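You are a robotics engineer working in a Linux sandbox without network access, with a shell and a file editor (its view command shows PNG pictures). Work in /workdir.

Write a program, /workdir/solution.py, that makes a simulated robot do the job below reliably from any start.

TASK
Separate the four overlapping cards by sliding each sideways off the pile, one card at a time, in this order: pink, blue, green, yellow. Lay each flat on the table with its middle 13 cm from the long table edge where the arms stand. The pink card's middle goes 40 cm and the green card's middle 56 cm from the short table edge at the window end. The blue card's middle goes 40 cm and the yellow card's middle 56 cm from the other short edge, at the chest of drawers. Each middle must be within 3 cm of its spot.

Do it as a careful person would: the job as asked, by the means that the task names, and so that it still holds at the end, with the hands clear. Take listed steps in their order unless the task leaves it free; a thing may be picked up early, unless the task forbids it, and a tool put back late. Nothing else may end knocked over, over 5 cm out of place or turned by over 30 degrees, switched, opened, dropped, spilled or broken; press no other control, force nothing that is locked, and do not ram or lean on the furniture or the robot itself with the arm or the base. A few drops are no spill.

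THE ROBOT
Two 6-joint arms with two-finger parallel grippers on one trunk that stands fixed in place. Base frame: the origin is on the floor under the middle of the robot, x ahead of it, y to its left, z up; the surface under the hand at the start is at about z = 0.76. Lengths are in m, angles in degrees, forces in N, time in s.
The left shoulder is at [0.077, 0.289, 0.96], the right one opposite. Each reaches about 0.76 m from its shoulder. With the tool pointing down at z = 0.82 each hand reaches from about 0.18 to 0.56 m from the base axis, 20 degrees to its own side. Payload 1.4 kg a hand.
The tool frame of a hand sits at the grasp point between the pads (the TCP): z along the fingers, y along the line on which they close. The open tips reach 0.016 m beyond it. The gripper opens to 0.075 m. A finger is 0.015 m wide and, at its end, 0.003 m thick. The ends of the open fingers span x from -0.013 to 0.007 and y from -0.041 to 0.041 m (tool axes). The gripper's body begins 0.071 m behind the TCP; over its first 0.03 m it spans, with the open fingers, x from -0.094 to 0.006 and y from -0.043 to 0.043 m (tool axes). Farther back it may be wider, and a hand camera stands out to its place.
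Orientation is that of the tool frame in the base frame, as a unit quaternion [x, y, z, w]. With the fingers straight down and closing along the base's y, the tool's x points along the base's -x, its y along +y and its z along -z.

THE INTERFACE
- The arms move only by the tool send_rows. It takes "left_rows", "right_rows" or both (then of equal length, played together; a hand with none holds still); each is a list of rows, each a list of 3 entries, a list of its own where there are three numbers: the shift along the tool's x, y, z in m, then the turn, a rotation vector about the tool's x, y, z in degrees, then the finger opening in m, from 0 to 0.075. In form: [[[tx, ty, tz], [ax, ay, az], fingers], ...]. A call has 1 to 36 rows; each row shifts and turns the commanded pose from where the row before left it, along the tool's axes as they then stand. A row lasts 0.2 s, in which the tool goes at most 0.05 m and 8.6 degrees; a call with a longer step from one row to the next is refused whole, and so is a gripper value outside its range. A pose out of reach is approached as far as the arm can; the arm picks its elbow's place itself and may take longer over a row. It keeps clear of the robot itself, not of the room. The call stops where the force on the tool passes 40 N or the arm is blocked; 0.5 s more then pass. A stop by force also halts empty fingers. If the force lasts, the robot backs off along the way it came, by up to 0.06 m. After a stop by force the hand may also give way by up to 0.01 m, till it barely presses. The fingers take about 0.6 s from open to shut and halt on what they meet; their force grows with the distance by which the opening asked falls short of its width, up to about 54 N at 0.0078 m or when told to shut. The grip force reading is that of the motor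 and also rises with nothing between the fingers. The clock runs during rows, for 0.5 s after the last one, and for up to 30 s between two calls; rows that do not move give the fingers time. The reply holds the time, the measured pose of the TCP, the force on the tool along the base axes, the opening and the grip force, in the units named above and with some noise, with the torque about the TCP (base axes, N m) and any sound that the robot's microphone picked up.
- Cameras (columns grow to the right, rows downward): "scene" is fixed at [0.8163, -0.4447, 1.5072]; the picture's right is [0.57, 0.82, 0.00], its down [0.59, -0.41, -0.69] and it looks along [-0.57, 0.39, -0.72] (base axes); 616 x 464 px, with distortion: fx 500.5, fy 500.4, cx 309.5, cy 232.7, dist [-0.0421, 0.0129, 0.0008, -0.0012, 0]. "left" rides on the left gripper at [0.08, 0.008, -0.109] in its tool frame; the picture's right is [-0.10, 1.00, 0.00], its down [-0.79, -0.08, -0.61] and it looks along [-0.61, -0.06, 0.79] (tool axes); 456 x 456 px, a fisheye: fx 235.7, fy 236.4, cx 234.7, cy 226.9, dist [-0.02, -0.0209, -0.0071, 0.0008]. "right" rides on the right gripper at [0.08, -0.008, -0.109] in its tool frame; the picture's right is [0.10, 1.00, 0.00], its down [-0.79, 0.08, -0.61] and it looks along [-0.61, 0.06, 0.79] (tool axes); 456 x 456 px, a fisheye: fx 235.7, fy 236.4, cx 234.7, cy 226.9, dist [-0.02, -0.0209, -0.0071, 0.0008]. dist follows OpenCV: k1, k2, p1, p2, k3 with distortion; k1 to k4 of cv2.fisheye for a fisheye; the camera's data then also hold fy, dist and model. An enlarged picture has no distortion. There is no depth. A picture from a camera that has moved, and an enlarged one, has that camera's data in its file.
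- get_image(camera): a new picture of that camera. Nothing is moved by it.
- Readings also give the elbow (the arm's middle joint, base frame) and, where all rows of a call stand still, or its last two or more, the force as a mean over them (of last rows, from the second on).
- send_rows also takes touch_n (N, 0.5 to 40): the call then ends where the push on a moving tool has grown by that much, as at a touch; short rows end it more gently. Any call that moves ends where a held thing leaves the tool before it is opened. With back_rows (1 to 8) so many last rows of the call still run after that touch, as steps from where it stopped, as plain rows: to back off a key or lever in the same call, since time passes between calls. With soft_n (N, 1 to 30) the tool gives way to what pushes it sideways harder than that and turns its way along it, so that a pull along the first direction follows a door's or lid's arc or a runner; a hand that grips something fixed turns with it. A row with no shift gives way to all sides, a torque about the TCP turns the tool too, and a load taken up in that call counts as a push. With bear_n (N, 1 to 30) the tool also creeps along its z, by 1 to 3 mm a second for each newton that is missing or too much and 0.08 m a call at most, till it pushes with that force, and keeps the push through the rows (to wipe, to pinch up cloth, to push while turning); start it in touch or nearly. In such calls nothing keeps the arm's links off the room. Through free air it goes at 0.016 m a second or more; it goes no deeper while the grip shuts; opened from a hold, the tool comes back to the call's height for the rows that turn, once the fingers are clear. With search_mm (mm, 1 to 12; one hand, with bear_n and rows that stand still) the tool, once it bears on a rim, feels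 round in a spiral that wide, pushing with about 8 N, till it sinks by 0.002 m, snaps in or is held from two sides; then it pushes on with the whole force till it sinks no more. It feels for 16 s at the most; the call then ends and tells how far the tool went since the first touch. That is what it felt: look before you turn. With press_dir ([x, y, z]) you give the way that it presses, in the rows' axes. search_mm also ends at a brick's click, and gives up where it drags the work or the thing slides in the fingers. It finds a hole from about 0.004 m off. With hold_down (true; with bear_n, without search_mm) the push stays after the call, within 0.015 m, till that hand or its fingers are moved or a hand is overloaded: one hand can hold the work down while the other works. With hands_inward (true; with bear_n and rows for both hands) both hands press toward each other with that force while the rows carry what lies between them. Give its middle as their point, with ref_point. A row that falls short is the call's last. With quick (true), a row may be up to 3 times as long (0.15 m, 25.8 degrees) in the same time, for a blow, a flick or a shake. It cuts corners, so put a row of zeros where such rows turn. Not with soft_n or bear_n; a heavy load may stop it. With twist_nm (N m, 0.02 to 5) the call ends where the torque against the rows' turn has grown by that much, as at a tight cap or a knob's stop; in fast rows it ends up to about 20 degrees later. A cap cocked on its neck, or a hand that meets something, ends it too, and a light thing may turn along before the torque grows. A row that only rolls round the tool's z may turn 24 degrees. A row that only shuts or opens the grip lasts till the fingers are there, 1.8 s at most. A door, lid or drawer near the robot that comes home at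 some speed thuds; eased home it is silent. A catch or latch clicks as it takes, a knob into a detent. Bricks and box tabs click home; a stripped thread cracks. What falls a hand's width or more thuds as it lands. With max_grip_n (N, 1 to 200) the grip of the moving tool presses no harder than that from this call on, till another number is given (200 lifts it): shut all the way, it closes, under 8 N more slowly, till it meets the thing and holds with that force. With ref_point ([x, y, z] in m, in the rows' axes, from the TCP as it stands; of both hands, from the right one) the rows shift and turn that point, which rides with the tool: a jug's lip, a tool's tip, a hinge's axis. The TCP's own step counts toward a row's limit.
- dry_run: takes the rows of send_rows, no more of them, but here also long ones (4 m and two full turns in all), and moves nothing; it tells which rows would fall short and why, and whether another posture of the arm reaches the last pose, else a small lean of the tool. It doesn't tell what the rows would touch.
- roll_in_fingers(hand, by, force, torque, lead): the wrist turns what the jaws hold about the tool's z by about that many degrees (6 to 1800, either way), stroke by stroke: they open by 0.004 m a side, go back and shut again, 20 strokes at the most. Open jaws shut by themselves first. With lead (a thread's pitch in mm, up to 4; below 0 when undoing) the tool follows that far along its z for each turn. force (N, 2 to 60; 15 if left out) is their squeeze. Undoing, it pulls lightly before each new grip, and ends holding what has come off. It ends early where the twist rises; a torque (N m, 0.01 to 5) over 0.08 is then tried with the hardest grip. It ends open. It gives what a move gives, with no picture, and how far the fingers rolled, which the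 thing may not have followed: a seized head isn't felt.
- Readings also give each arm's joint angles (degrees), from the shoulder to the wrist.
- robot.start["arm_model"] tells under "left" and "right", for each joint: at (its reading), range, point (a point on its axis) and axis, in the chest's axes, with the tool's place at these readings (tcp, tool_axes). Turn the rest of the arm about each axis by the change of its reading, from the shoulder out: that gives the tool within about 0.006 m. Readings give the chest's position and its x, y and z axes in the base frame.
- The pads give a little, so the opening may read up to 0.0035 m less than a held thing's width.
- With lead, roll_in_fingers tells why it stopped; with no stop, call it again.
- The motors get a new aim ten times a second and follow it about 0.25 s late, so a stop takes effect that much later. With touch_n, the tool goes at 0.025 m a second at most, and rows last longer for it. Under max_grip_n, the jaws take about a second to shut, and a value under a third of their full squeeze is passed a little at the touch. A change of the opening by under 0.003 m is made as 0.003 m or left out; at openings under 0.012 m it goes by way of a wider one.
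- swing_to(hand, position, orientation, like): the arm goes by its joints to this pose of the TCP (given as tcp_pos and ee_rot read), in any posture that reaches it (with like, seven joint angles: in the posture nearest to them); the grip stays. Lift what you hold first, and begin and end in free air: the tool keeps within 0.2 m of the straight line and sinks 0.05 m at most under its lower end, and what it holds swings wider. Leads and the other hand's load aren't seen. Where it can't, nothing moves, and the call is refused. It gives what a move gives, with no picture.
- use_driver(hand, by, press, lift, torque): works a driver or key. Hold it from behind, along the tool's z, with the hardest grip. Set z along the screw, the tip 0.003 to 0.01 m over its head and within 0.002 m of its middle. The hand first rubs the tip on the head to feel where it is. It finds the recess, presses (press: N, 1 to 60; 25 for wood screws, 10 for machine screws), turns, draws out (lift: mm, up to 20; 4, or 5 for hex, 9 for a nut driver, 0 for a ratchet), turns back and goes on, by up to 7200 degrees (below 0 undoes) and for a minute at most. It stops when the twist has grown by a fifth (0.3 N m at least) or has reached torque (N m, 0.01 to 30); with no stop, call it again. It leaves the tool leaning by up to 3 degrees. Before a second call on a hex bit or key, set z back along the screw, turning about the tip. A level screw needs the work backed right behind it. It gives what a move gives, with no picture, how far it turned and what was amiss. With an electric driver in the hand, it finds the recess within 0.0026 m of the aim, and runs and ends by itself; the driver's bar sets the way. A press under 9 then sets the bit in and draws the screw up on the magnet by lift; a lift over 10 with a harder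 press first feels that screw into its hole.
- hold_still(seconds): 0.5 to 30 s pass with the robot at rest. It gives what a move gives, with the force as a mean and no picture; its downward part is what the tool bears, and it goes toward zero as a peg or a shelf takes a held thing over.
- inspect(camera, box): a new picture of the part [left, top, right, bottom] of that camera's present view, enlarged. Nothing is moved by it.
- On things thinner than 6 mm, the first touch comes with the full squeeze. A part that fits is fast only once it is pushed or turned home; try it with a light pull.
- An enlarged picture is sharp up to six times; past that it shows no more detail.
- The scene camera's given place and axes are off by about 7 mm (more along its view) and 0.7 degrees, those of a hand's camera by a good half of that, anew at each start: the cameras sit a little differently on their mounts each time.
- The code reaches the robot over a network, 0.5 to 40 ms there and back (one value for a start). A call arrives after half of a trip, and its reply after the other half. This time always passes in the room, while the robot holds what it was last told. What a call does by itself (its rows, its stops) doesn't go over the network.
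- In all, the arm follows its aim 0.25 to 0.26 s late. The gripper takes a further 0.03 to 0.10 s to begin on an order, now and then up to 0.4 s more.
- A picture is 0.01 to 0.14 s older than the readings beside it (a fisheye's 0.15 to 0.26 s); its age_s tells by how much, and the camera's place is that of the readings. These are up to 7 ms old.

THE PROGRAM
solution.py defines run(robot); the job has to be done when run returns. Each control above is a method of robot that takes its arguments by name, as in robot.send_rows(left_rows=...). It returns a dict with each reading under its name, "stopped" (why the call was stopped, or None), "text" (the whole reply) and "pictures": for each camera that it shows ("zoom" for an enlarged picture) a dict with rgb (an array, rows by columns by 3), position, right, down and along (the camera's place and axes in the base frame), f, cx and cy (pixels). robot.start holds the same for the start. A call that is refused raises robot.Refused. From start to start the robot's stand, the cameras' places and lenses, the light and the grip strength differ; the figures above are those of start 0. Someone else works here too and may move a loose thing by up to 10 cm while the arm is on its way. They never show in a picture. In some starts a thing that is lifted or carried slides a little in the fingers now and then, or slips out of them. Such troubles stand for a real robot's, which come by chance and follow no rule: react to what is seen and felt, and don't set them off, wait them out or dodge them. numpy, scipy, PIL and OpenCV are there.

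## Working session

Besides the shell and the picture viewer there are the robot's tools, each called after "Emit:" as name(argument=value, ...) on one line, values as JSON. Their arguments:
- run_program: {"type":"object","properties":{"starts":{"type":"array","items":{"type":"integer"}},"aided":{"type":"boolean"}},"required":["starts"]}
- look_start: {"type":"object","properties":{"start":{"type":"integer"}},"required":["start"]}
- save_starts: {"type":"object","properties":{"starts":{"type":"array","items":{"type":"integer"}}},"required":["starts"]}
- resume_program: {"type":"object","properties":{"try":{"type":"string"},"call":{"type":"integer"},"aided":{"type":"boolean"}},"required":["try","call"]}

Start 0 reads:
time: 0.0
left_tcp_pos: [0.3185, 0.0994, 0.9475]
left_ee_rot: [0.001, 1.0, -0.004, 0.002]
left_contact_force: [0.9, -0.5, 0.1]
left_ft_torque: [-0.01, 0.01, 0.01]
left_grip_width: 0.075
left_grasp_force: 0.1
left_joint angles: [33.4, 19.8, 0.0, 88.6, 71.1, 89.7, 33.4]
left_elbow: [0.1509, 0.2399, 1.2079]
right_tcp_pos: [0.3471, -0.1861, 0.9209]
right_ee_rot: [0.001, 1.0, 0.003, -0.001]
right_contact_force: [0.0, -0.7, 0.4]
right_ft_torque: [0.0, 0.04, 0.0]
right_grip_width: 0.075
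right_grasp_force: 0.1
right_joint angles: [18.8, 18.3, 0.0, 96.9, 64.8, 89.6, 18.8]
right_elbow: [0.157, -0.2671, 1.211]
chest position: [0.0, 0.0001, 0.96]
chest axes: [[1.0, -0.0002, 0.0], [0.0002, 1.0, 0.0], [0.0, 0.0, 1.0]]
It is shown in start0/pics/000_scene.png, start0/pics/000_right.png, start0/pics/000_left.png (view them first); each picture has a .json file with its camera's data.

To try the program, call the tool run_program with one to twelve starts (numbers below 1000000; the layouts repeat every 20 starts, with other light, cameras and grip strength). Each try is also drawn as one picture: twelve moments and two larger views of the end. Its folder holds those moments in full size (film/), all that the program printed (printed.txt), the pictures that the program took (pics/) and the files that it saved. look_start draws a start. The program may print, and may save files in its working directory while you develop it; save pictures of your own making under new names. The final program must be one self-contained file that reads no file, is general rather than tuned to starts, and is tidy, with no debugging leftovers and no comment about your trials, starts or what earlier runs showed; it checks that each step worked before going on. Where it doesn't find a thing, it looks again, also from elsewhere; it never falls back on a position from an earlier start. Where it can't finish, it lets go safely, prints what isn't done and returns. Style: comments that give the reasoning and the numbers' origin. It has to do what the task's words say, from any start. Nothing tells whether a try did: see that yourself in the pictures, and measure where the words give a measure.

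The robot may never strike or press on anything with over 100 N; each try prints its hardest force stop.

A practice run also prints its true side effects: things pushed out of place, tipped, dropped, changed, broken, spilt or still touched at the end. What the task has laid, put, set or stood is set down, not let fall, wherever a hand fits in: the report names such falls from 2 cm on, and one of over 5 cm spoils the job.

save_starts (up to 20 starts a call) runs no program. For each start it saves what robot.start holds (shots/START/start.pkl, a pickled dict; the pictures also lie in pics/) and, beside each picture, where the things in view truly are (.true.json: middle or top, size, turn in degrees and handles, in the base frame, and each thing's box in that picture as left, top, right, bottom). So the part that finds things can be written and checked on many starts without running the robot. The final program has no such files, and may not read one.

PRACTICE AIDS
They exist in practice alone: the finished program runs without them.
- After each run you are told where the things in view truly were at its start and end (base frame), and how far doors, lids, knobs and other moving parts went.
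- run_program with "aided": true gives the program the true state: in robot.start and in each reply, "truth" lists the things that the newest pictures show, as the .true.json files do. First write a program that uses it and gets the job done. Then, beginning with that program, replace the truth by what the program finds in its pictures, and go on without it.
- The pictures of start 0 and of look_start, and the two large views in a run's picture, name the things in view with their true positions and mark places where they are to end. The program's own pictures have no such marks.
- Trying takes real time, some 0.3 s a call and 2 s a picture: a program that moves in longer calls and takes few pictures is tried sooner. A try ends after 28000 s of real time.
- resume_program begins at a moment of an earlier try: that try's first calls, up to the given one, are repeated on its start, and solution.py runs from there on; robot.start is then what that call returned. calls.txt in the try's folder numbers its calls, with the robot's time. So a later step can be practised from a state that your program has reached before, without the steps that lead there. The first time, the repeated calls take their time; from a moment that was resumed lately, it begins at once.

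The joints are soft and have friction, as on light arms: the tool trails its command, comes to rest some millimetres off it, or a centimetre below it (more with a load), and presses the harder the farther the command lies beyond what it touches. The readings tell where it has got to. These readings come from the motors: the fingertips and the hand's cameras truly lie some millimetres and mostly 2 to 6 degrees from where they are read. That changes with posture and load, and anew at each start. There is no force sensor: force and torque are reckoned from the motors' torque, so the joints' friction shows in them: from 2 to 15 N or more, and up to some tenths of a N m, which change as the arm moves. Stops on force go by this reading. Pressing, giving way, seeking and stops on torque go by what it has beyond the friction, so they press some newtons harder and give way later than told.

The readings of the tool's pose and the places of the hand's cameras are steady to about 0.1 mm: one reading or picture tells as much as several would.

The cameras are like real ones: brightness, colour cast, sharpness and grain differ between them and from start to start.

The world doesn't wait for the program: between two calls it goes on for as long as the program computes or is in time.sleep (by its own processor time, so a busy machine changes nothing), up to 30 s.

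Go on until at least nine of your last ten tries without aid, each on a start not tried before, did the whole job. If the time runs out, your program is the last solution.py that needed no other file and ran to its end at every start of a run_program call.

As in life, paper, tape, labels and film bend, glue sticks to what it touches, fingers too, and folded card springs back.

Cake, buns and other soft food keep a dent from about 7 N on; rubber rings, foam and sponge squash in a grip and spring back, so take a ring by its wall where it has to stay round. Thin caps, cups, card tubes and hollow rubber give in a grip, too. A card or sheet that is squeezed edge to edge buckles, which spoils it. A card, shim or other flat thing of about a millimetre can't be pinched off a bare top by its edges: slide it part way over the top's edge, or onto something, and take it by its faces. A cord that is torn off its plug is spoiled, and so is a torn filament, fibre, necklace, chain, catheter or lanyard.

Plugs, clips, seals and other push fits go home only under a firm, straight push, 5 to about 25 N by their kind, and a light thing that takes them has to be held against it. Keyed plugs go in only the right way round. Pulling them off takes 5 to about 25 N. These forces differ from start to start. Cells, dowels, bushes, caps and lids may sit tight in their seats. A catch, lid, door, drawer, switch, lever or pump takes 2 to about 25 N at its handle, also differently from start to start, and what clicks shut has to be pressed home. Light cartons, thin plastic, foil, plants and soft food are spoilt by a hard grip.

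```bash
cd /workdir; ls -laR . | head -50; cat start0/pics/*.json
```

```text
.:
total 16
drwxr-xr-x  4 agent agent 4096 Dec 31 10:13 .
drwxr-xr-x 22 root  root  4096 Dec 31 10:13 ..
drwxr-xr-x  2 agent agent 4096 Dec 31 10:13 pics
drwxr-xr-x  3 agent agent 4096 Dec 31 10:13 start0

./pics:
total 8
drwxr-xr-x 2 agent agent 4096 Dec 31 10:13 .
drwxr-xr-x 4 agent agent 4096 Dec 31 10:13 ..

./start0:
total 12
drwxr-xr-x 3 agent agent 4096 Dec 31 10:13 .
drwxr-xr-x 4 agent agent 4096 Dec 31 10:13 ..
drwxr-xr-x 2 agent agent 4096 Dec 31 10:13 pics

./start0/pics:
total 1040
drwxr-xr-x 2 agent agent   4096 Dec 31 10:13 .
drwxr-xr-x 3 agent agent   4096 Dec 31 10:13 ..
-rw-r--r-- 1 agent agent    275 Jan  1  1970 000_left.json
-rw-r--r-- 1 agent agent 331729 Jan  1  1970 000_left.png
-rw-r--r-- 1 agent agent    275 Jan  1  1970 000_right.json
-rw-r--r-- 1 agent agent 270457 Jan  1  1970 000_right.png
-rw-r--r-- 1 agent agent    276 Jan  1  1970 000_scene.json
-rw-r--r-- 1 agent agent 436356 Jan  1  1970 000_scene.png
{"position": [0.2377, 0.1082, 1.0567], "right": [0.0987, 0.9951, -0.0086], "down": [0.7836, -0.0724, 0.617], "along": [0.6134, -0.0676, -0.7868], "f": 235.7, "cx": 234.7, "cy": 226.9, "fy": 236.4, "dist": [-0.02, -0.0209, -0.0071, 0.0008], "model": "fisheye", "age_s": 0.225}{"position": [0.2668, -0.1951, 1.0309], "right": [-0.0967, 0.9953, 0.0078], "down": [0.7875, 0.0717, 0.6122], "along": [0.6088, 0.0653, -0.7907], "f": 235.7, "cx": 234.7, "cy": 226.9, "fy": 236.4, "dist": [-0.02, -0.0209, -0.0071, 0.0008], "model": "fisheye", "age_s": 0.199}{"position": [0.8163, -0.4447, 1.5072], "right": [0.5658, 0.8245, 0.0], "down": [0.5949, -0.4082, -0.6925], "along": [-0.571, 0.3918, -0.7214], "f": 500.5, "cx": 309.5, "cy": 232.7, "fy": 500.4, "dist": [-0.0421, 0.0129, 0.0008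, -0.0012, 0], "model": "radial", "age_s": 0.049}
```

View /workdir/start0/pics/000_scene.png

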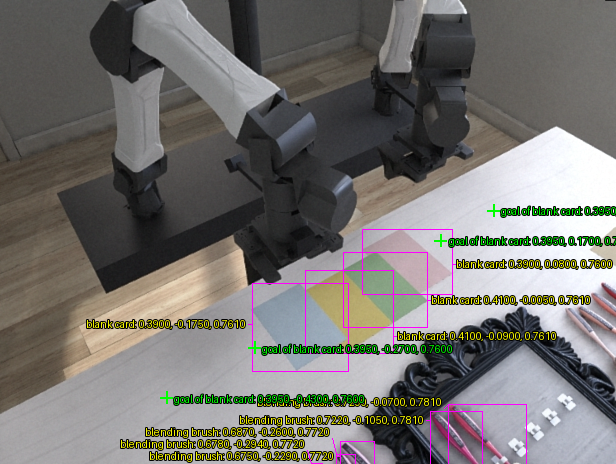

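View /workdir/start0/pics/000_left.png

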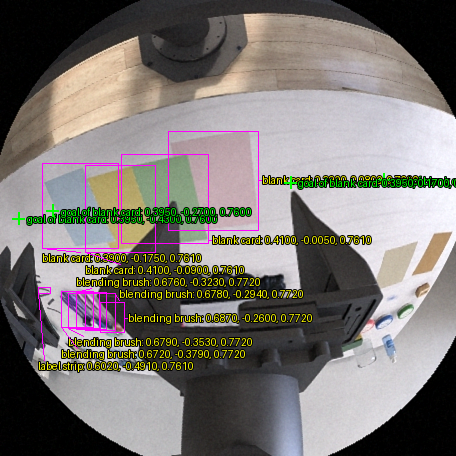

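View /workdir/start0/pics/000_right.png

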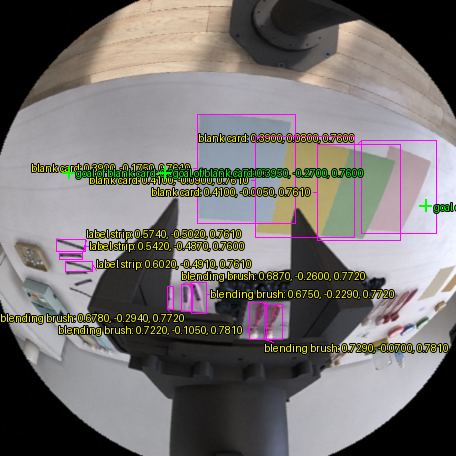

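Emit:
save_starts(starts=[0,1,2,3,4,5,6,7,8,9,10,11,12,13,14,15,16,17,18,19])

```text
shots/0: start.pkl, pics/000_scene.true.json, pics/000_right.true.json, pics/000_left.true.json
shots/1: start.pkl, pics/000_scene.true.json, pics/000_right.true.json, pics/000_left.true.json
shots/2: start.pkl, pics/000_scene.true.json, pics/000_right.true.json, pics/000_left.true.json
shots/3: start.pkl, pics/000_scene.true.json, pics/000_right.true.json, pics/000_left.true.json
shots/4: start.pkl, pics/000_scene.true.json, pics/000_right.true.json, pics/000_left.true.json
shots/5: start.pkl, pics/000_scene.true.json, pics/000_right.true.json, pics/000_left.true.json
shots/6: start.pkl, pics/000_scene.true.json, pics/000_right.true.json, pics/000_left.true.json
shots/7: start.pkl, pics/000_scene.true.json, pics/000_right.true.json, pics/000_left.true.json
shots/8: start.pkl, pics/000_scene.true.json, pics/000_right.true.json, pics/000_left.true.json
shots/9: start.pkl, pics/000_scene.true.json, pics/000_right.true.json, pics/000_left.true.json
shots/10: start.pkl, pics/000_scene.true.json, pics/000_right.true.json, pics/000_left.true.json
shots/11: start.pkl, pics/000_scene.true.json, pics/000_right.true.json, pics/000_left.true.json
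shots/12: start.pkl, pics/000_scene.true.json, pics/000_right.true.json, pics/000_left.true.json
shots/13: start.pkl, pics/000_scene.true.json, pics/000_right.true.json, pics/000_left.true.json
shots/14: start.pkl, pics/000_scene.true.json, pics/000_right.true.json, pics/000_left.true.json
shots/15: start.pkl, pics/000_scene.true.json, pics/000_right.true.json, pics/000_left.true.json
shots/16: start.pkl, pics/000_scene.true.json, pics/000_right.true.json, pics/000_left.true.json
shots/17: start.pkl, pics/000_scene.true.json, pics/000_right.true.json, pics/000_left.true.json
shots/18: start.pkl, pics/000_scene.true.json, pics/000_right.true.json, pics/000_left.true.json
shots/19: start.pkl, pics/000_scene.true.json, pics/000_right.true.json, pics/000_left.true.json
```

Emit:
look_start(start=1)

```text
time: 0.0
left_tcp_pos: [0.3734, 0.3174, 0.9201]
left_ee_rot: [0.004, 1.0, 0.005, 0.005]
left_contact_force: [-0.5, -0.6, -0.2]
left_ft_torque: [-0.02, -0.02, 0.01]
left_grip_width: 0.0749
left_grasp_force: 0.0
left_joint angles: [-2.5, 19.4, 0.0, 95.4, 64.6, 90.6, -3.0]
left_elbow: [0.1679, 0.3048, 1.209]
right_tcp_pos: [0.2702, -0.0323, 0.9208]
right_ee_rot: [-0.002, 1.0, 0.005, 0.0]
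right_contact_force: [-0.4, 0.3, 1.3]
right_ft_torque: [-0.02, -0.03, -0.01]
right_grip_width: 0.0749
right_grasp_force: 0.1
right_joint angles: [46.3, 22.1, 0.0, 91.6, 66.0, 89.6, 46.1]
right_elbow: [0.1419, -0.214, 1.205]
chest position: [0.0002, -0.0, 0.9599]
chest axes: [[1.0, -0.0002, 0.0], [0.0002, 1.0, 0.0], [0.0, 0.0, 1.0]]
pictures: runs/002_start1/pics/000_scene.png, runs/002_start1/pics/000_right.png, runs/002_start1/pics/000_left.png
```

```bash
cd /workdir; ls; ls shots/0 shots/0/pics; cat shots/0/pics/000_scene.true.json; python3 -c "
import pickle
d=pickle.load(open('shots/0/start.pkl','rb'))
for k,v in d.items():
    if k=='pictures':
        for c,p in v.items(): print(c,{a:(b if a!='rgb' else b.shape) for a,b in p.items()})
    else: print(k,repr(v))
"; nproc; free -g; python3 -V; pip list 2>/dev/null
```

```text
pics
runs
shots
start0
shots/0:
pics
start.pkl

shots/0/pics:
000_left.json
000_left.png
000_left.true.json
000_right.json
000_right.png
000_right.true.json
000_scene.json
000_scene.png
000_scene.true.json
{"time_s": 0.0, "things": [{"name": "blank card", "centre": [0.39, 0.08, 0.76], "size": [0.105, 0.148, 0.0], "yaw": -90.0, "tilt": 0, "foot_top_z": [0.76, 0.76], "box": [362, 229, 452, 294]}, {"name": "front table strip", "top": [0.395, -0.05, 0.76], "size": [1.4, 0.22], "yaw": -90.0}, {"name": "blank card", "centre": [0.39, -0.175, 0.761], "size": [0.105, 0.148, 0.0], "yaw": -90.0, "tilt": 0, "foot_top_z": [0.76, 0.761], "box": [252, 283, 348, 371]}, {"name": "blank card", "centre": [0.41, -0.005, 0.761], "size": [0.105, 0.148, 0.0], "yaw": -90.0, "tilt": 0, "foot_top_z": [0.76, 0.761], "box": [343, 252, 427, 327]}, {"name": "blank card", "centre": [0.41, -0.09, 0.761], "size": [0.105, 0.148, 0.0], "yaw": -90.0, "tilt": 0, "foot_top_z": [0.76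, 0.761], "box": [305, 270, 393, 353]}, {"name": "blending brush", "centre": [0.675, -0.229, 0.772], "size": [0.149, 0.025, 0.024], "yaw": 9.0, "tilt": 0, "foot_top_z": [0.76, 0.783], "box": [340, 441, 374, 469]}, {"name": "label strip", "centre": [0.542, -0.487, 0.76], "corners": [[0.554, -0.452, 0.761], [0.545, -0.45, 0.761], [0.53, -0.522, 0.761], [0.539, -0.524, 0.761]], "top_z": 0.761, "own_corners": [[0.545, -0.45, 0.761], [0.53, -0.522, 0.761], [0.539, -0.524, 0.761], [0.554, -0.452, 0.761]], "lies_open": 1.0}, {"name": "blending brush", "centre": [0.678, -0.294, 0.772], "size": [0.149, 0.024, 0.024], "yaw": -1.0, "tilt": 0, "foot_top_z": [0.76, 0.783], "box": [311, 463, 322, 469]}, {"name": "blending brush", "centre": [0.687, -0.26, 0.772], "size": [0.149, 0.025, 0.024], "yaw": -5.0, "tilt": 0, "foot_top_z": [0.76, 0.783], "box": [336, 454, 355, 469]}, {"name": "blending brush", "centre": [0.676, -0.323, 0.772], "size": [0.149, 0.026, 0.024], "yaw": 1.0, "tilt": 0, "foot_top_z": [0.76, 0.783]}, {"name": "blending brush", "centre": [0.679, -0.353, 0.772], "size": [0.149, 0.023, 0.024], "yaw": 5.0, "tilt": 0, "foot_top_z": [0.76, 0.783]}, {"name": "label strip", "centre": [0.574, -0.502, 0.761], "corners": [[0.583, -0.536, 0.762], [0.574, -0.467, 0.762], [0.565, -0.468, 0.762], [0.574, -0.537, 0.762]], "top_z": 0.762, "own_corners": [[0.565, -0.468, 0.762], [0.574, -0.537, 0.762], [0.583, -0.536, 0.762], [0.574, -0.467, 0.762]], "lies_open": 1.0}, {"name": "blending brush", "centre": [0.672, -0.379, 0.772], "size": [0.149, 0.026, 0.024], "yaw": 4.0, "tilt": 0, "foot_top_z": [0.76, 0.783]}, {"name": "blending brush", "centre": [0.722, -0.105, 0.781], "size": [0.149, 0.023, 0.024], "yaw": -1.0, "tilt": 0, "foot_top_z": [0.769, 0.793], "box": [430, 411, 482, 469]}, {"name":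 "label strip", "centre": [0.602, -0.491, 0.761], "corners": [[0.612, -0.457, 0.762], [0.603, -0.456, 0.762], [0.592, -0.525, 0.763], [0.601, -0.526, 0.763]], "top_z": 0.763, "own_corners": [[0.603, -0.456, 0.762], [0.592, -0.525, 0.763], [0.601, -0.526, 0.763], [0.612, -0.457, 0.762]], "lies_open": 1.0}, {"name": "blending brush", "centre": [0.729, -0.07, 0.781], "size": [0.149, 0.023, 0.024], "yaw": 2.0, "tilt": 0, "foot_top_z": [0.769, 0.793], "box": [448, 404, 526, 468]}]}stopped None
text 'time: 0.0\nleft_tcp_pos: [0.3185, 0.0994, 0.9475]\nleft_ee_rot: [0.001, 1.0, -0.004, 0.002]\nleft_contact_force: [0.9, -0.5, 0.1]\nleft_ft_torque: [-0.01, 0.01, 0.01]\nleft_grip_width: 0.075\nleft_grasp_force: 0.1\nleft_joint angles: [33.4, 19.8, 0.0, 88.6, 71.1, 89.7, 33.4]\nleft_elbow: [0.1509, 0.2399, 1.2079]\nright_tcp_pos: [0.3471, -0.1861, 0.9209]\nright_ee_rot: [0.001, 1.0, 0.003, -0.001]\nright_contact_force: [0.0, -0.7, 0.4]\nright_ft_torque: [0.0, 0.04, 0.0]\nright_grip_width: 0.075\nright_grasp_force: 0.1\nright_joint angles: [18.8, 18.3, 0.0, 96.9, 64.8, 89.6, 18.8]\nright_elbow: [0.157, -0.2671, 1.211]\nchest position: [0.0, 0.0001, 0.96]\nchest axes: [[1.0, -0.0002, 0.0], [0.0002, 1.0, 0.0], [0.0, 0.0, 1.0]]'
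time 0.0
left_tcp_pos [0.3185, 0.0994, 0.9475]
left_ee_rot [0.001, 1.0, -0.004, 0.002]
left_contact_force [0.9, -0.5, 0.1]
left_ft_torque [-0.01, 0.01, 0.01]
left_grip_width 0.075
left_grasp_force 0.1
left_joint angles [33.4, 19.8, 0.0, 88.6, 71.1, 89.7, 33.4]
left_elbow [0.1509, 0.2399, 1.2079]
right_tcp_pos [0.3471, -0.1861, 0.9209]
right_ee_rot [0.001, 1.0, 0.003, -0.001]
right_contact_force [0.0, -0.7, 0.4]
right_ft_torque [0.0, 0.04, 0.0]
right_grip_width 0.075
right_grasp_force 0.1
right_joint angles [18.8, 18.3, 0.0, 96.9, 64.8, 89.6, 18.8]
right_elbow [0.157, -0.2671, 1.211]
chest position [0.0, 0.0001, 0.96]
chest axes [[1.0, -0.0002, 0.0], [0.0002, 1.0, 0.0], [0.0, 0.0, 1.0]]
scene {'position': array([ 0.8163, -0.4447,  1.5072]), 'right': array([0.5658, 0.8245, 0.    ]), 'down': array([ 0.5949, -0.4082, -0.6925]), 'along': array([-0.571 ,  0.3918, -0.7214]), 'f': 500.5, 'cx': 309.5, 'cy': 232.7, 'fy': 500.4, 'dist': array([-0.0421,  0.0129,  0.0008, -0.0012,  0.    ]), 'model': 'radial', 'age_s': 0.049, 'rgb': (464, 616, 3)}
right {'position': array([ 0.2668, -0.1951,  1.0309]), 'right': array([-0.0967,  0.9953,  0.0078]), 'down': array([0.7875, 0.0717, 0.6122]), 'along': array([ 0.6088,  0.0653, -0.7907]), 'f': 235.7, 'cx': 234.7, 'cy': 226.9, 'fy': 236.4, 'dist': array([-0.02  , -0.0209, -0.0071,  0.0008]), 'model': 'fisheye', 'age_s': 0.199, 'rgb': (456, 456, 3)}
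left {'position': array([0.2377, 0.1082, 1.0567]), 'right': array([ 0.0987,  0.9951, -0.0086]), 'down': array([ 0.7836, -0.0724,  0.617 ]), 'along': array([ 0.6134, -0.0676, -0.7868]), 'f': 235.7, 'cx': 234.7, 'cy': 226.9, 'fy': 236.4, 'dist': array([-0.02  , -0.0209, -0.0071,  0.0008]), 'model': 'fisheye', 'age_s': 0.225, 'rgb': (456, 456, 3)}
arm_model {'left': {'at': [33.41, 19.79, 0.0, 88.62, 71.09, 89.69, 33.36], 'range': [[-148.0, 173.0], [-88.0, 118.0], [0.0, 0.0], [2.0, 175.0], [-88.0, 88.0], [2.0, 178.0], [-118.0, 118.0]], 'point': [[0.06, 0.3, -0.0409], [0.0767, 0.289, 0.0], [0.0767, 0.289, 0.0], [0.1513, 0.2398, 0.2484], [0.3611, 0.1013, 0.228], [0.3947, 0.0792, 0.1543], [0.3618, 0.1006, 0.1187]], 'axis': [[0.0, 0.0, -1.0], [0.5507, 0.8347, 0.0], [0.0, 0.0, 0.0], [0.5507, 0.8347, 0.0], [0.5507, 0.8347, 0.0], [0.8347, -0.5507, 0.0088], [-0.0043, 0.0094, 0.9999]], 'slides': [False, False, False, False, False, False, False], 'tcp': [0.3184, 0.0995, -0.0125], 'tool_axes': [[-1.0, 0.001, -0.0043], [0.001, 1.0, -0.0094], [0.0043, -0.0094, -0.9999]]}, 'right': {'at': [18.79, 18.28, 0.0, 96.87, 64.81, 89.56, 18.85], 'range': [[-148.0, 173.0], [-88.0, 118.0], [0.0, 0.0], [2.0, 175.0], [-88.0, 88.0], [2.0, 178.0], [-118.0, 118.0]], 'point': [[0.06, -0.3, -0.0409], [0.0789, -0.2935, 0.0], [0.0789, -0.2935, 0.0], [0.1573, -0.2669, 0.2507], [0.3914, -0.1872, 0.2009], [0.4289, -0.1745, 0.1269], [0.3914, -0.1869, 0.0916]], 'axis': [[0.0, 0.0, 1.0], [-0.3222, 0.9467, 0.0], [0.0, 0.0, 0.0], [-0.3222, 0.9467, 0.0], [-0.3222, 0.9467, 0.0], [-0.9467, -0.3222, -0.0007], [-0.0018, 0.0075, -1.0]], 'slides': [False, False, False, False, False, False, False], 'tcp': [0.3472, -0.1859, -0.0393], 'tool_axes': [[-1.0, 0.0009, 0.0018], [0.0009, 1.0, 0.0074], [-0.0018, 0.0075, -1.0]]}}
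2
               total        used        free      shared  buff/cache   available
Mem:               3           0           3           0           0           3
Swap:              0           0           0
Python 3.13.15
```

View /workdir/runs/002_start1/pics/000_scene.png

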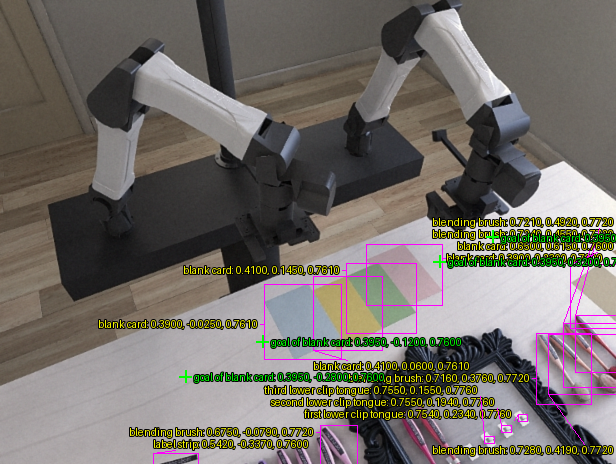

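```bash
cd /workdir; cat > summ.py <<'E'
import json,pickle,numpy as np
from PIL import Image
for s in range(20):
    d=pickle.load(open(f'shots/{s}/start.pkl','rb'))
    th={}
    for c in ['scene','left','right']:
        for t in json.load(open(f'shots/{s}/pics/000_{c}.true.json'))['things']:
            th[(t['name'],tuple(t.get('centre',t.get('top'))))]=t
    print('==',s,'L',d['left_tcp_pos'],'R',d['right_tcp_pos'],'cam',d['pictures']['scene']['position'],d['pictures']['scene']['along'],d['pictures']['scene']['f'])
    for k,t in sorted(th.items(),key=lambda kv:(kv[0][0],kv[0][1][1])):
        if 'card' in k[0] or 'table' in k[0]:
            print('   ',k,t.get('size'),t.get('yaw'),t.get('foot_top_z'))
    print('   ',sorted(set(k[0] for k in th)))
for c in ['scene','left','right']:
    ims=[pickle.load(open(f'shots/{s}/start.pkl','rb'))['pictures'][c]['rgb'] for s in range(20)]
    print([i.shape for i in ims])
E
python3 summ.py
```

```text
== 0 L [0.3185, 0.0994, 0.9475] R [0.3471, -0.1861, 0.9209] cam [ 0.8163 -0.4447  1.5072] [-0.571   0.3918 -0.7214] 500.5
    ('blank card', (0.39, -0.175, 0.761)) [0.105, 0.148, 0.0] -90.0 [0.76, 0.761]
    ('blank card', (0.41, -0.09, 0.761)) [0.105, 0.148, 0.0] -90.0 [0.76, 0.761]
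    ('blank card', (0.41, -0.005, 0.761)) [0.105, 0.148, 0.0] -90.0 [0.76, 0.761]
    ('blank card', (0.39, 0.08, 0.76)) [0.105, 0.148, 0.0] -90.0 [0.76, 0.76]
    ('front table strip', (0.395, -0.05, 0.76)) [1.4, 0.22] -90.0 None
    ['blank card', 'blending brush', 'front table strip', 'label strip']
== 1 L [0.3734, 0.3174, 0.9201] R [0.2702, -0.0323, 0.9208] cam [ 0.8155 -0.2311  1.5895] [-0.5796  0.2973 -0.7587] 454.0
    ('blank card', (0.39, -0.025, 0.761)) [0.105, 0.148, 0.0] -90.0 [0.76, 0.761]
    ('blank card', (0.41, 0.06, 0.761)) [0.105, 0.148, 0.0] -90.0 [0.76, 0.761]
    ('blank card', (0.41, 0.145, 0.761)) [0.105, 0.148, 0.0] -90.0 [0.76, 0.761]
    ('blank card', (0.39, 0.23, 0.76)) [0.105, 0.148, 0.0] -90.0 [0.76, 0.76]
    ('blank card', (0.65, 0.615, 0.76)) [0.105, 0.148, 0.0] -86.0 [0.76, 0.76]
    ('front table strip', (0.395, 0.1, 0.76)) [1.4, 0.22] -90.0 None
    ['blank card', 'blending brush', 'first lower clip tongue', 'front table strip', 'label strip', 'second lower clip tongue', 'third lower clip tongue']
== 2 L [0.3071, 0.1277, 0.961] R [0.2994, -0.1482, 1.0188] cam [ 1.0058 -0.5772  1.6854] [-0.6182  0.4308 -0.6575] 590.0
    ('blank card', (0.34, -0.125, 0.761)) [0.105, 0.148, 0.0] -90.0 [0.76, 0.761]
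    ('blank card', (0.36, -0.04, 0.761)) [0.105, 0.148, 0.0] -90.0 [0.76, 0.761]
    ('blank card', (0.36, 0.045, 0.761)) [0.105, 0.148, 0.0] -90.0 [0.76, 0.761]
    ('blank card', (0.34, 0.13, 0.76)) [0.105, 0.148, 0.0] -90.0 [0.76, 0.76]
    ('front table strip', (0.345, 0.0, 0.76)) [1.4, 0.22] -90.0 None
    ['blank card', 'blending brush', 'first lower clip tongue', 'front table strip', 'label strip', 'second lower clip tongue', 'third lower clip tongue']
== 3 L [0.3003, 0.1449, 1.0104] R [0.3736, -0.1236, 0.9208] cam [0.8604 0.2768 1.566 ] [-0.5726 -0.2809 -0.7702] 466.5
    ('blank card', (0.44, -0.125, 0.761)) [0.105, 0.148, 0.0] -90.0 [0.76, 0.761]
    ('blank card', (0.46, -0.04, 0.761)) [0.105, 0.148, 0.0] -90.0 [0.76, 0.761]
    ('blank card', (0.46, 0.045, 0.761)) [0.105, 0.148, 0.0] -90.0 [0.76, 0.761]
    ('blank card', (0.44, 0.13, 0.76)) [0.105, 0.148, 0.0] -90.0 [0.76, 0.76]
    ('front table strip', (0.445, 0.0, 0.76)) [1.4, 0.22] -90.0 None
    ['blank card', 'blending brush', 'front table strip', 'label strip']
== 4 L [0.2626, 0.4645, 0.9795] R [0.3714, -0.1349, 0.9205] cam [1.1184 0.0052 1.4775] [-0.7587 -0.0072 -0.6514] 456.2
    ('blank card', (0.49, -0.125, 0.761)) [0.105, 0.148, 0.0] -90.0 [0.76, 0.761]
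    ('blank card', (0.51, -0.04, 0.761)) [0.105, 0.148, 0.0] -90.0 [0.76, 0.761]
    ('blank card', (0.51, 0.045, 0.761)) [0.105, 0.148, 0.0] -90.0 [0.76, 0.761]
    ('blank card', (0.49, 0.13, 0.76)) [0.105, 0.148, 0.0] -90.0 [0.76, 0.76]
    ('front table strip', (0.495, 0.0, 0.76)) [1.4, 0.22] -90.0 None
    ['blank card', 'front table strip', 'label strip']
== 5 L [0.2455, 0.4832, 0.9696] R [0.2616, -0.0731, 0.9975] cam [ 1.1139 -0.2577  1.3794] [-0.7765  0.3012 -0.5535] 483.8
    ('blank card', (0.49, -0.075, 0.761)) [0.105, 0.148, 0.0] -90.0 [0.76, 0.761]
    ('blank card', (0.51, 0.01, 0.761)) [0.105, 0.148, 0.0] -90.0 [0.76, 0.761]
    ('blank card', (0.51, 0.095, 0.761)) [0.105, 0.148, 0.0] -90.0 [0.76, 0.761]
    ('blank card', (0.49, 0.18, 0.76)) [0.105, 0.148, 0.0] -90.0 [0.76, 0.76]
    ('front table strip', (0.495, 0.05, 0.76)) [1.4, 0.22] -90.0 None
    ['blank card', 'front table strip']
== 6 L [0.3298, 0.2179, 0.9836] R [0.3718, -0.1299, 0.9211] cam [ 0.9798 -0.0103  1.487 ] [-0.7358  0.0612 -0.6744] 445.4
    ('blank card', (0.39, -0.075, 0.761)) [0.105, 0.148, 0.0] -90.0 [0.76, 0.761]
    ('blank card', (0.41, 0.01, 0.761)) [0.105, 0.148, 0.0] -90.0 [0.76, 0.761]
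    ('blank card', (0.41, 0.095, 0.761)) [0.105, 0.148, 0.0] -90.0 [0.76, 0.761]
    ('blank card', (0.39, 0.18, 0.76)) [0.105, 0.148, 0.0] -90.0 [0.76, 0.76]
    ('front table strip', (0.395, 0.05, 0.76)) [1.4, 0.22] -90.0 None
    ['blank card', 'blending brush', 'front table strip', 'label strip']
== 7 L [0.2772, 0.4438, 0.9682] R [0.358, -0.1657, 0.9428] cam [ 1.0022 -0.3654  1.4941] [-0.6665  0.3277 -0.6696] 494.9
    ('blank card', (0.49, -0.175, 0.761)) [0.105, 0.148, 0.0] -90.0 [0.76, 0.761]
    ('blank card', (0.51, -0.09, 0.761)) [0.105, 0.148, 0.0] -90.0 [0.76, 0.761]
    ('blank card', (0.51, -0.005, 0.761)) [0.105, 0.148, 0.0] -90.0 [0.76, 0.761]
    ('blank card', (0.49, 0.08, 0.76)) [0.105, 0.148, 0.0] -90.0 [0.76, 0.76]
    ('front table strip', (0.495, -0.05, 0.76)) [1.4, 0.22] -90.0 None
    ['blank card', 'front table strip']
== 8 L [0.3248, 0.075, 0.9532] R [0.2773, -0.1856, 1.011] cam [0.935  0.329  1.4184] [-0.7166 -0.3658 -0.5939] 476.0
    ('blank card', (0.39, -0.175, 0.761)) [0.105, 0.148, 0.0] -90.0 [0.76, 0.761]
    ('blank card', (0.41, -0.09, 0.761)) [0.105, 0.148, 0.0] -90.0 [0.76, 0.761]
    ('blank card', (0.41, -0.005, 0.761)) [0.105, 0.148, 0.0] -90.0 [0.76, 0.761]
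    ('blank card', (0.39, 0.08, 0.76)) [0.105, 0.148, 0.0] -90.0 [0.76, 0.76]
    ('front table strip', (0.395, -0.05, 0.76)) [1.4, 0.22] -90.0 None
    ['blank card', 'front table strip']
== 9 L [0.2981, 0.2602, 0.9841] R [0.2701, -0.0275, 0.9211] cam [0.6871 0.706  1.4179] [-0.4642 -0.6126 -0.6397] 492.8
    ('blank card', (0.39, -0.025, 0.761)) [0.105, 0.148, 0.0] -90.0 [0.76, 0.761]
    ('blank card', (0.41, 0.06, 0.761)) [0.105, 0.148, 0.0] -90.0 [0.76, 0.761]
    ('blank card', (0.41, 0.145, 0.761)) [0.105, 0.148, 0.0] -90.0 [0.76, 0.761]
    ('blank card', (0.39, 0.23, 0.76)) [0.105, 0.148, 0.0] -90.0 [0.76, 0.76]
    ('front table strip', (0.395, 0.1, 0.76)) [1.4, 0.22] -90.0 None
    ['blank card', 'front table strip', 'label strip']
== 10 L [0.3034, 0.1365, 0.9735] R [0.3741, -0.1199, 0.9206] cam [0.9734 0.2475 1.3437] [-0.8107 -0.2533 -0.5279] 464.4
    ('blank card', (0.34, -0.125, 0.761)) [0.105, 0.148, 0.0] -90.0 [0.76, 0.761]
    ('blank card', (0.36, -0.04, 0.761)) [0.105, 0.148, 0.0] -90.0 [0.76, 0.761]
    ('blank card', (0.36, 0.045, 0.761)) [0.105, 0.148, 0.0] -90.0 [0.76, 0.761]
    ('blank card', (0.34, 0.13, 0.76)) [0.105, 0.148, 0.0] -90.0 [0.76, 0.76]
    ('front table strip', (0.345, 0.0, 0.76)) [1.4, 0.22] -90.0 None
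    ['blank card', 'blending brush', 'front table strip', 'label strip', 'sixth lower clip tongue']
== 11 L [0.2985, 0.1487, 1.0142] R [0.3657, -0.149, 0.9207] cam [ 0.9627 -0.1933  1.508 ] [-0.6858  0.2011 -0.6995] 453.1
    ('blank card', (0.44, -0.125, 0.761)) [0.105, 0.148, 0.0] -90.0 [0.76, 0.761]
    ('blank card', (0.46, -0.04, 0.761)) [0.105, 0.148, 0.0] -90.0 [0.76, 0.761]
    ('blank card', (0.46, 0.045, 0.761)) [0.105, 0.148, 0.0] -90.0 [0.76, 0.761]
    ('blank card', (0.44, 0.13, 0.76)) [0.105, 0.148, 0.0] -90.0 [0.76, 0.76]
    ('front table strip', (0.445, 0.0, 0.76)) [1.4, 0.22] -90.0 None
    ['blank card', 'blending brush', 'front table strip', 'label strip']
== 12 L [0.3598, 0.1598, 0.9519] R [0.3672, -0.1382, 0.921] cam [ 0.945  -0.1389  1.5826] [-0.6134  0.1477 -0.7758] 444.3
    ('blank card', (0.49, -0.125, 0.761)) [0.105, 0.148, 0.0] -90.0 [0.76, 0.761]
    ('blank card', (0.51, -0.04, 0.761)) [0.105, 0.148, 0.0] -90.0 [0.76, 0.761]
    ('blank card', (0.51, 0.045, 0.761)) [0.105, 0.148, 0.0] -90.0 [0.76, 0.761]
    ('blank card', (0.49, 0.13, 0.76)) [0.105, 0.148, 0.0] -90.0 [0.76, 0.76]
    ('front table strip', (0.495, 0.0, 0.76)) [1.4, 0.22] -90.0 None
    ['blank card', 'front table strip', 'label strip']
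== 13 L [0.2459, 0.4836, 0.9987] R [0.2582, -0.0874, 0.9903] cam [ 0.5231 -0.4849  1.6189] [-0.2078  0.5206 -0.8281] 410.0
    ('blank card', (0.49, -0.075, 0.761)) [0.105, 0.148, 0.0] -90.0 [0.76, 0.761]
    ('blank card', (0.51, 0.01, 0.761)) [0.105, 0.148, 0.0] -90.0 [0.76, 0.761]
    ('blank card', (0.51, 0.095, 0.761)) [0.105, 0.148, 0.0] -90.0 [0.76, 0.761]
    ('blank card', (0.49, 0.18, 0.76)) [0.105, 0.148, 0.0] -90.0 [0.76, 0.76]
    ('front table strip', (0.495, 0.05, 0.76)) [1.4, 0.22] -90.0 None
    ['blank card', 'front table strip']
== 14 L [0.3821, 0.1941, 0.9214] R [0.3699, -0.1333, 0.921] cam [0.9121 0.5319 1.3253] [-0.7005 -0.4947 -0.5143] 526.8
    ('blank card', (0.39, -0.075, 0.761)) [0.105, 0.148, 0.0] -90.0 [0.76, 0.761]
    ('blank card', (0.41, 0.01, 0.761)) [0.105, 0.148, 0.0] -90.0 [0.76, 0.761]
    ('blank card', (0.41, 0.095, 0.761)) [0.105, 0.148, 0.0] -90.0 [0.76, 0.761]
    ('blank card', (0.39, 0.18, 0.76)) [0.105, 0.148, 0.0] -90.0 [0.76, 0.76]
    ('front table strip', (0.395, 0.05, 0.76)) [1.4, 0.22] -90.0 None
    ['blank card', 'blending brush', 'front table strip', 'label strip', 'third lower clip tongue']
== 15 L [0.3483, 0.4978, 0.9429] R [0.3284, -0.2192, 0.9626] cam [0.7263 0.595  1.5881] [-0.3824 -0.5704 -0.7269] 505.7
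    ('blank card', (0.49, -0.175, 0.761)) [0.105, 0.148, 0.0] -90.0 [0.76, 0.761]
    ('blank card', (0.51, -0.09, 0.761)) [0.105, 0.148, 0.0] -90.0 [0.76, 0.761]
    ('blank card', (0.51, -0.005, 0.761)) [0.105, 0.148, 0.0] -90.0 [0.76, 0.761]
    ('blank card', (0.49, 0.08, 0.76)) [0.105, 0.148, 0.0] -90.0 [0.76, 0.76]
    ('blank card', (0.75, 0.465, 0.76)) [0.105, 0.148, 0.0] -86.0 [0.76, 0.76]
    ('blank card', (0.74, 0.615, 0.76)) [0.105, 0.148, 0.0] -97.0 [0.76, 0.76]
    ('front table strip', (0.495, -0.05, 0.76)) [1.4, 0.22] -90.0 None
    ['blank card', 'front table strip']
== 16 L [0.3029, 0.5513, 0.9222] R [0.254, -0.0963, 1.012] cam [ 0.6799 -0.3714  1.6722] [-0.3494  0.387  -0.8533] 451.5
    ('blank card', (0.49, -0.075, 0.761)) [0.105, 0.148, 0.0] -90.0 [0.76, 0.761]
    ('blank card', (0.51, 0.01, 0.761)) [0.105, 0.148, 0.0] -90.0 [0.76, 0.761]
    ('blank card', (0.51, 0.095, 0.761)) [0.105, 0.148, 0.0] -90.0 [0.76, 0.761]
    ('blank card', (0.49, 0.18, 0.76)) [0.105, 0.148, 0.0] -90.0 [0.76, 0.76]
    ('front table strip', (0.495, 0.05, 0.76)) [1.4, 0.22] -90.0 None
    ['blank card', 'front table strip']
== 17 L [0.4113, 0.2373, 0.9206] R [0.368, -0.1432, 0.9212] cam [0.9327 0.0348 1.5387] [-0.6831  0.0162 -0.7301] 440.7
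    ('blank card', (0.39, -0.075, 0.761)) [0.105, 0.148, 0.0] -90.0 [0.76, 0.761]
    ('blank card', (0.41, 0.01, 0.761)) [0.105, 0.148, 0.0] -90.0 [0.76, 0.761]
    ('blank card', (0.41, 0.095, 0.761)) [0.105, 0.148, 0.0] -90.0 [0.76, 0.761]
    ('blank card', (0.39, 0.18, 0.76)) [0.105, 0.148, 0.0] -90.0 [0.76, 0.76]
    ('front table strip', (0.395, 0.05, 0.76)) [1.4, 0.22] -90.0 None
    ['blank card', 'blending brush', 'front table strip', 'label strip']
== 18 L [0.2772, 0.442, 1.0043] R [0.3614, -0.1559, 0.921] cam [ 1.1121 -0.7992  1.5819] [-0.594   0.5694 -0.5683] 590.0
    ('blank card', (0.49, -0.175, 0.761)) [0.105, 0.148, 0.0] -90.0 [0.76, 0.761]
    ('blank card', (0.51, -0.09, 0.761)) [0.105, 0.148, 0.0] -90.0 [0.76, 0.761]
    ('blank card', (0.51, -0.005, 0.761)) [0.105, 0.148, 0.0] -90.0 [0.76, 0.761]
    ('blank card', (0.49, 0.08, 0.76)) [0.105, 0.148, 0.0] -90.0 [0.76, 0.76]
    ('front table strip', (0.495, -0.05, 0.76)) [1.4, 0.22] -90.0 None
    ['blank card', 'front table strip']
== 19 L [0.2764, 0.4414, 1.0038] R [0.3436, -0.1927, 0.9206] cam [0.888  0.5011 1.5048] [-0.5438 -0.4966 -0.6766] 534.1
    ('blank card', (0.49, -0.175, 0.761)) [0.105, 0.148, 0.0] -90.0 [0.76, 0.761]
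    ('blank card', (0.51, -0.09, 0.761)) [0.105, 0.148, 0.0] -90.0 [0.76, 0.761]
    ('blank card', (0.51, -0.005, 0.761)) [0.105, 0.148, 0.0] -90.0 [0.76, 0.761]
    ('blank card', (0.49, 0.08, 0.76)) [0.105, 0.148, 0.0] -90.0 [0.76, 0.76]
    ('front table strip', (0.495, -0.05, 0.76)) [1.4, 0.22] -90.0 None
    ['blank card', 'front table strip', 'label strip']
[(464, 616, 3), (464, 616, 3), (464, 616, 3), (464, 616, 3), (464, 616, 3), (464, 616, 3), (464, 616, 3), (464, 616, 3), (464, 616, 3), (464, 616, 3), (464, 616, 3), (464, 616, 3), (464, 616, 3), (464, 616, 3), (464, 616, 3), (464, 616, 3), (464, 616, 3), (464, 616, 3), (464, 616, 3), (464, 616, 3)]
[(456, 456, 3), (456, 456, 3), (456, 456, 3), (456, 456, 3), (456, 456, 3), (456, 456, 3), (456, 456, 3), (456, 456, 3), (456, 456, 3), (456, 456, 3), (456, 456, 3), (456, 456, 3), (456, 456, 3), (456, 456, 3), (456, 456, 3), (456, 456, 3), (456, 456, 3), (456, 456, 3), (456, 456, 3), (456, 456, 3)]
[(456, 456, 3), (456, 456, 3), (456, 456, 3), (456, 456, 3), (456, 456, 3), (456, 456, 3), (456, 456, 3), (456, 456, 3), (456, 456, 3), (456, 456, 3), (456, 456, 3), (456, 456, 3), (456, 456, 3), (456, 456, 3), (456, 456, 3), (456, 456, 3), (456, 456, 3), (456, 456, 3), (456, 456, 3), (456, 456, 3)]
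```

```bash
cd /workdir; mkdir -p v; cat > mont.py <<'E'
import pickle,numpy as np,cv2
from PIL import Image
for c in ['scene','left','right']:
    ims=[pickle.load(open(f'shots/{s}/start.pkl','rb'))['pictures'][c]['rgb'].copy() for s in range(20)]
    for i,im in enumerate(ims): cv2.putText(im,str(i),(5,25),0,0.9,(255,0,0),2)
    for k in range(0,20,9):
        sub=ims[k:k+9]
        while len(sub)%3: sub.append(np.zeros_like(ims[0]))
        Image.fromarray(np.vstack([np.hstack(sub[r:r+3]) for r in range(0,len(sub),3)])).save(f'v/m_{c}_{k}.png')
E
python3 mont.py
```

```text
(no output)
```

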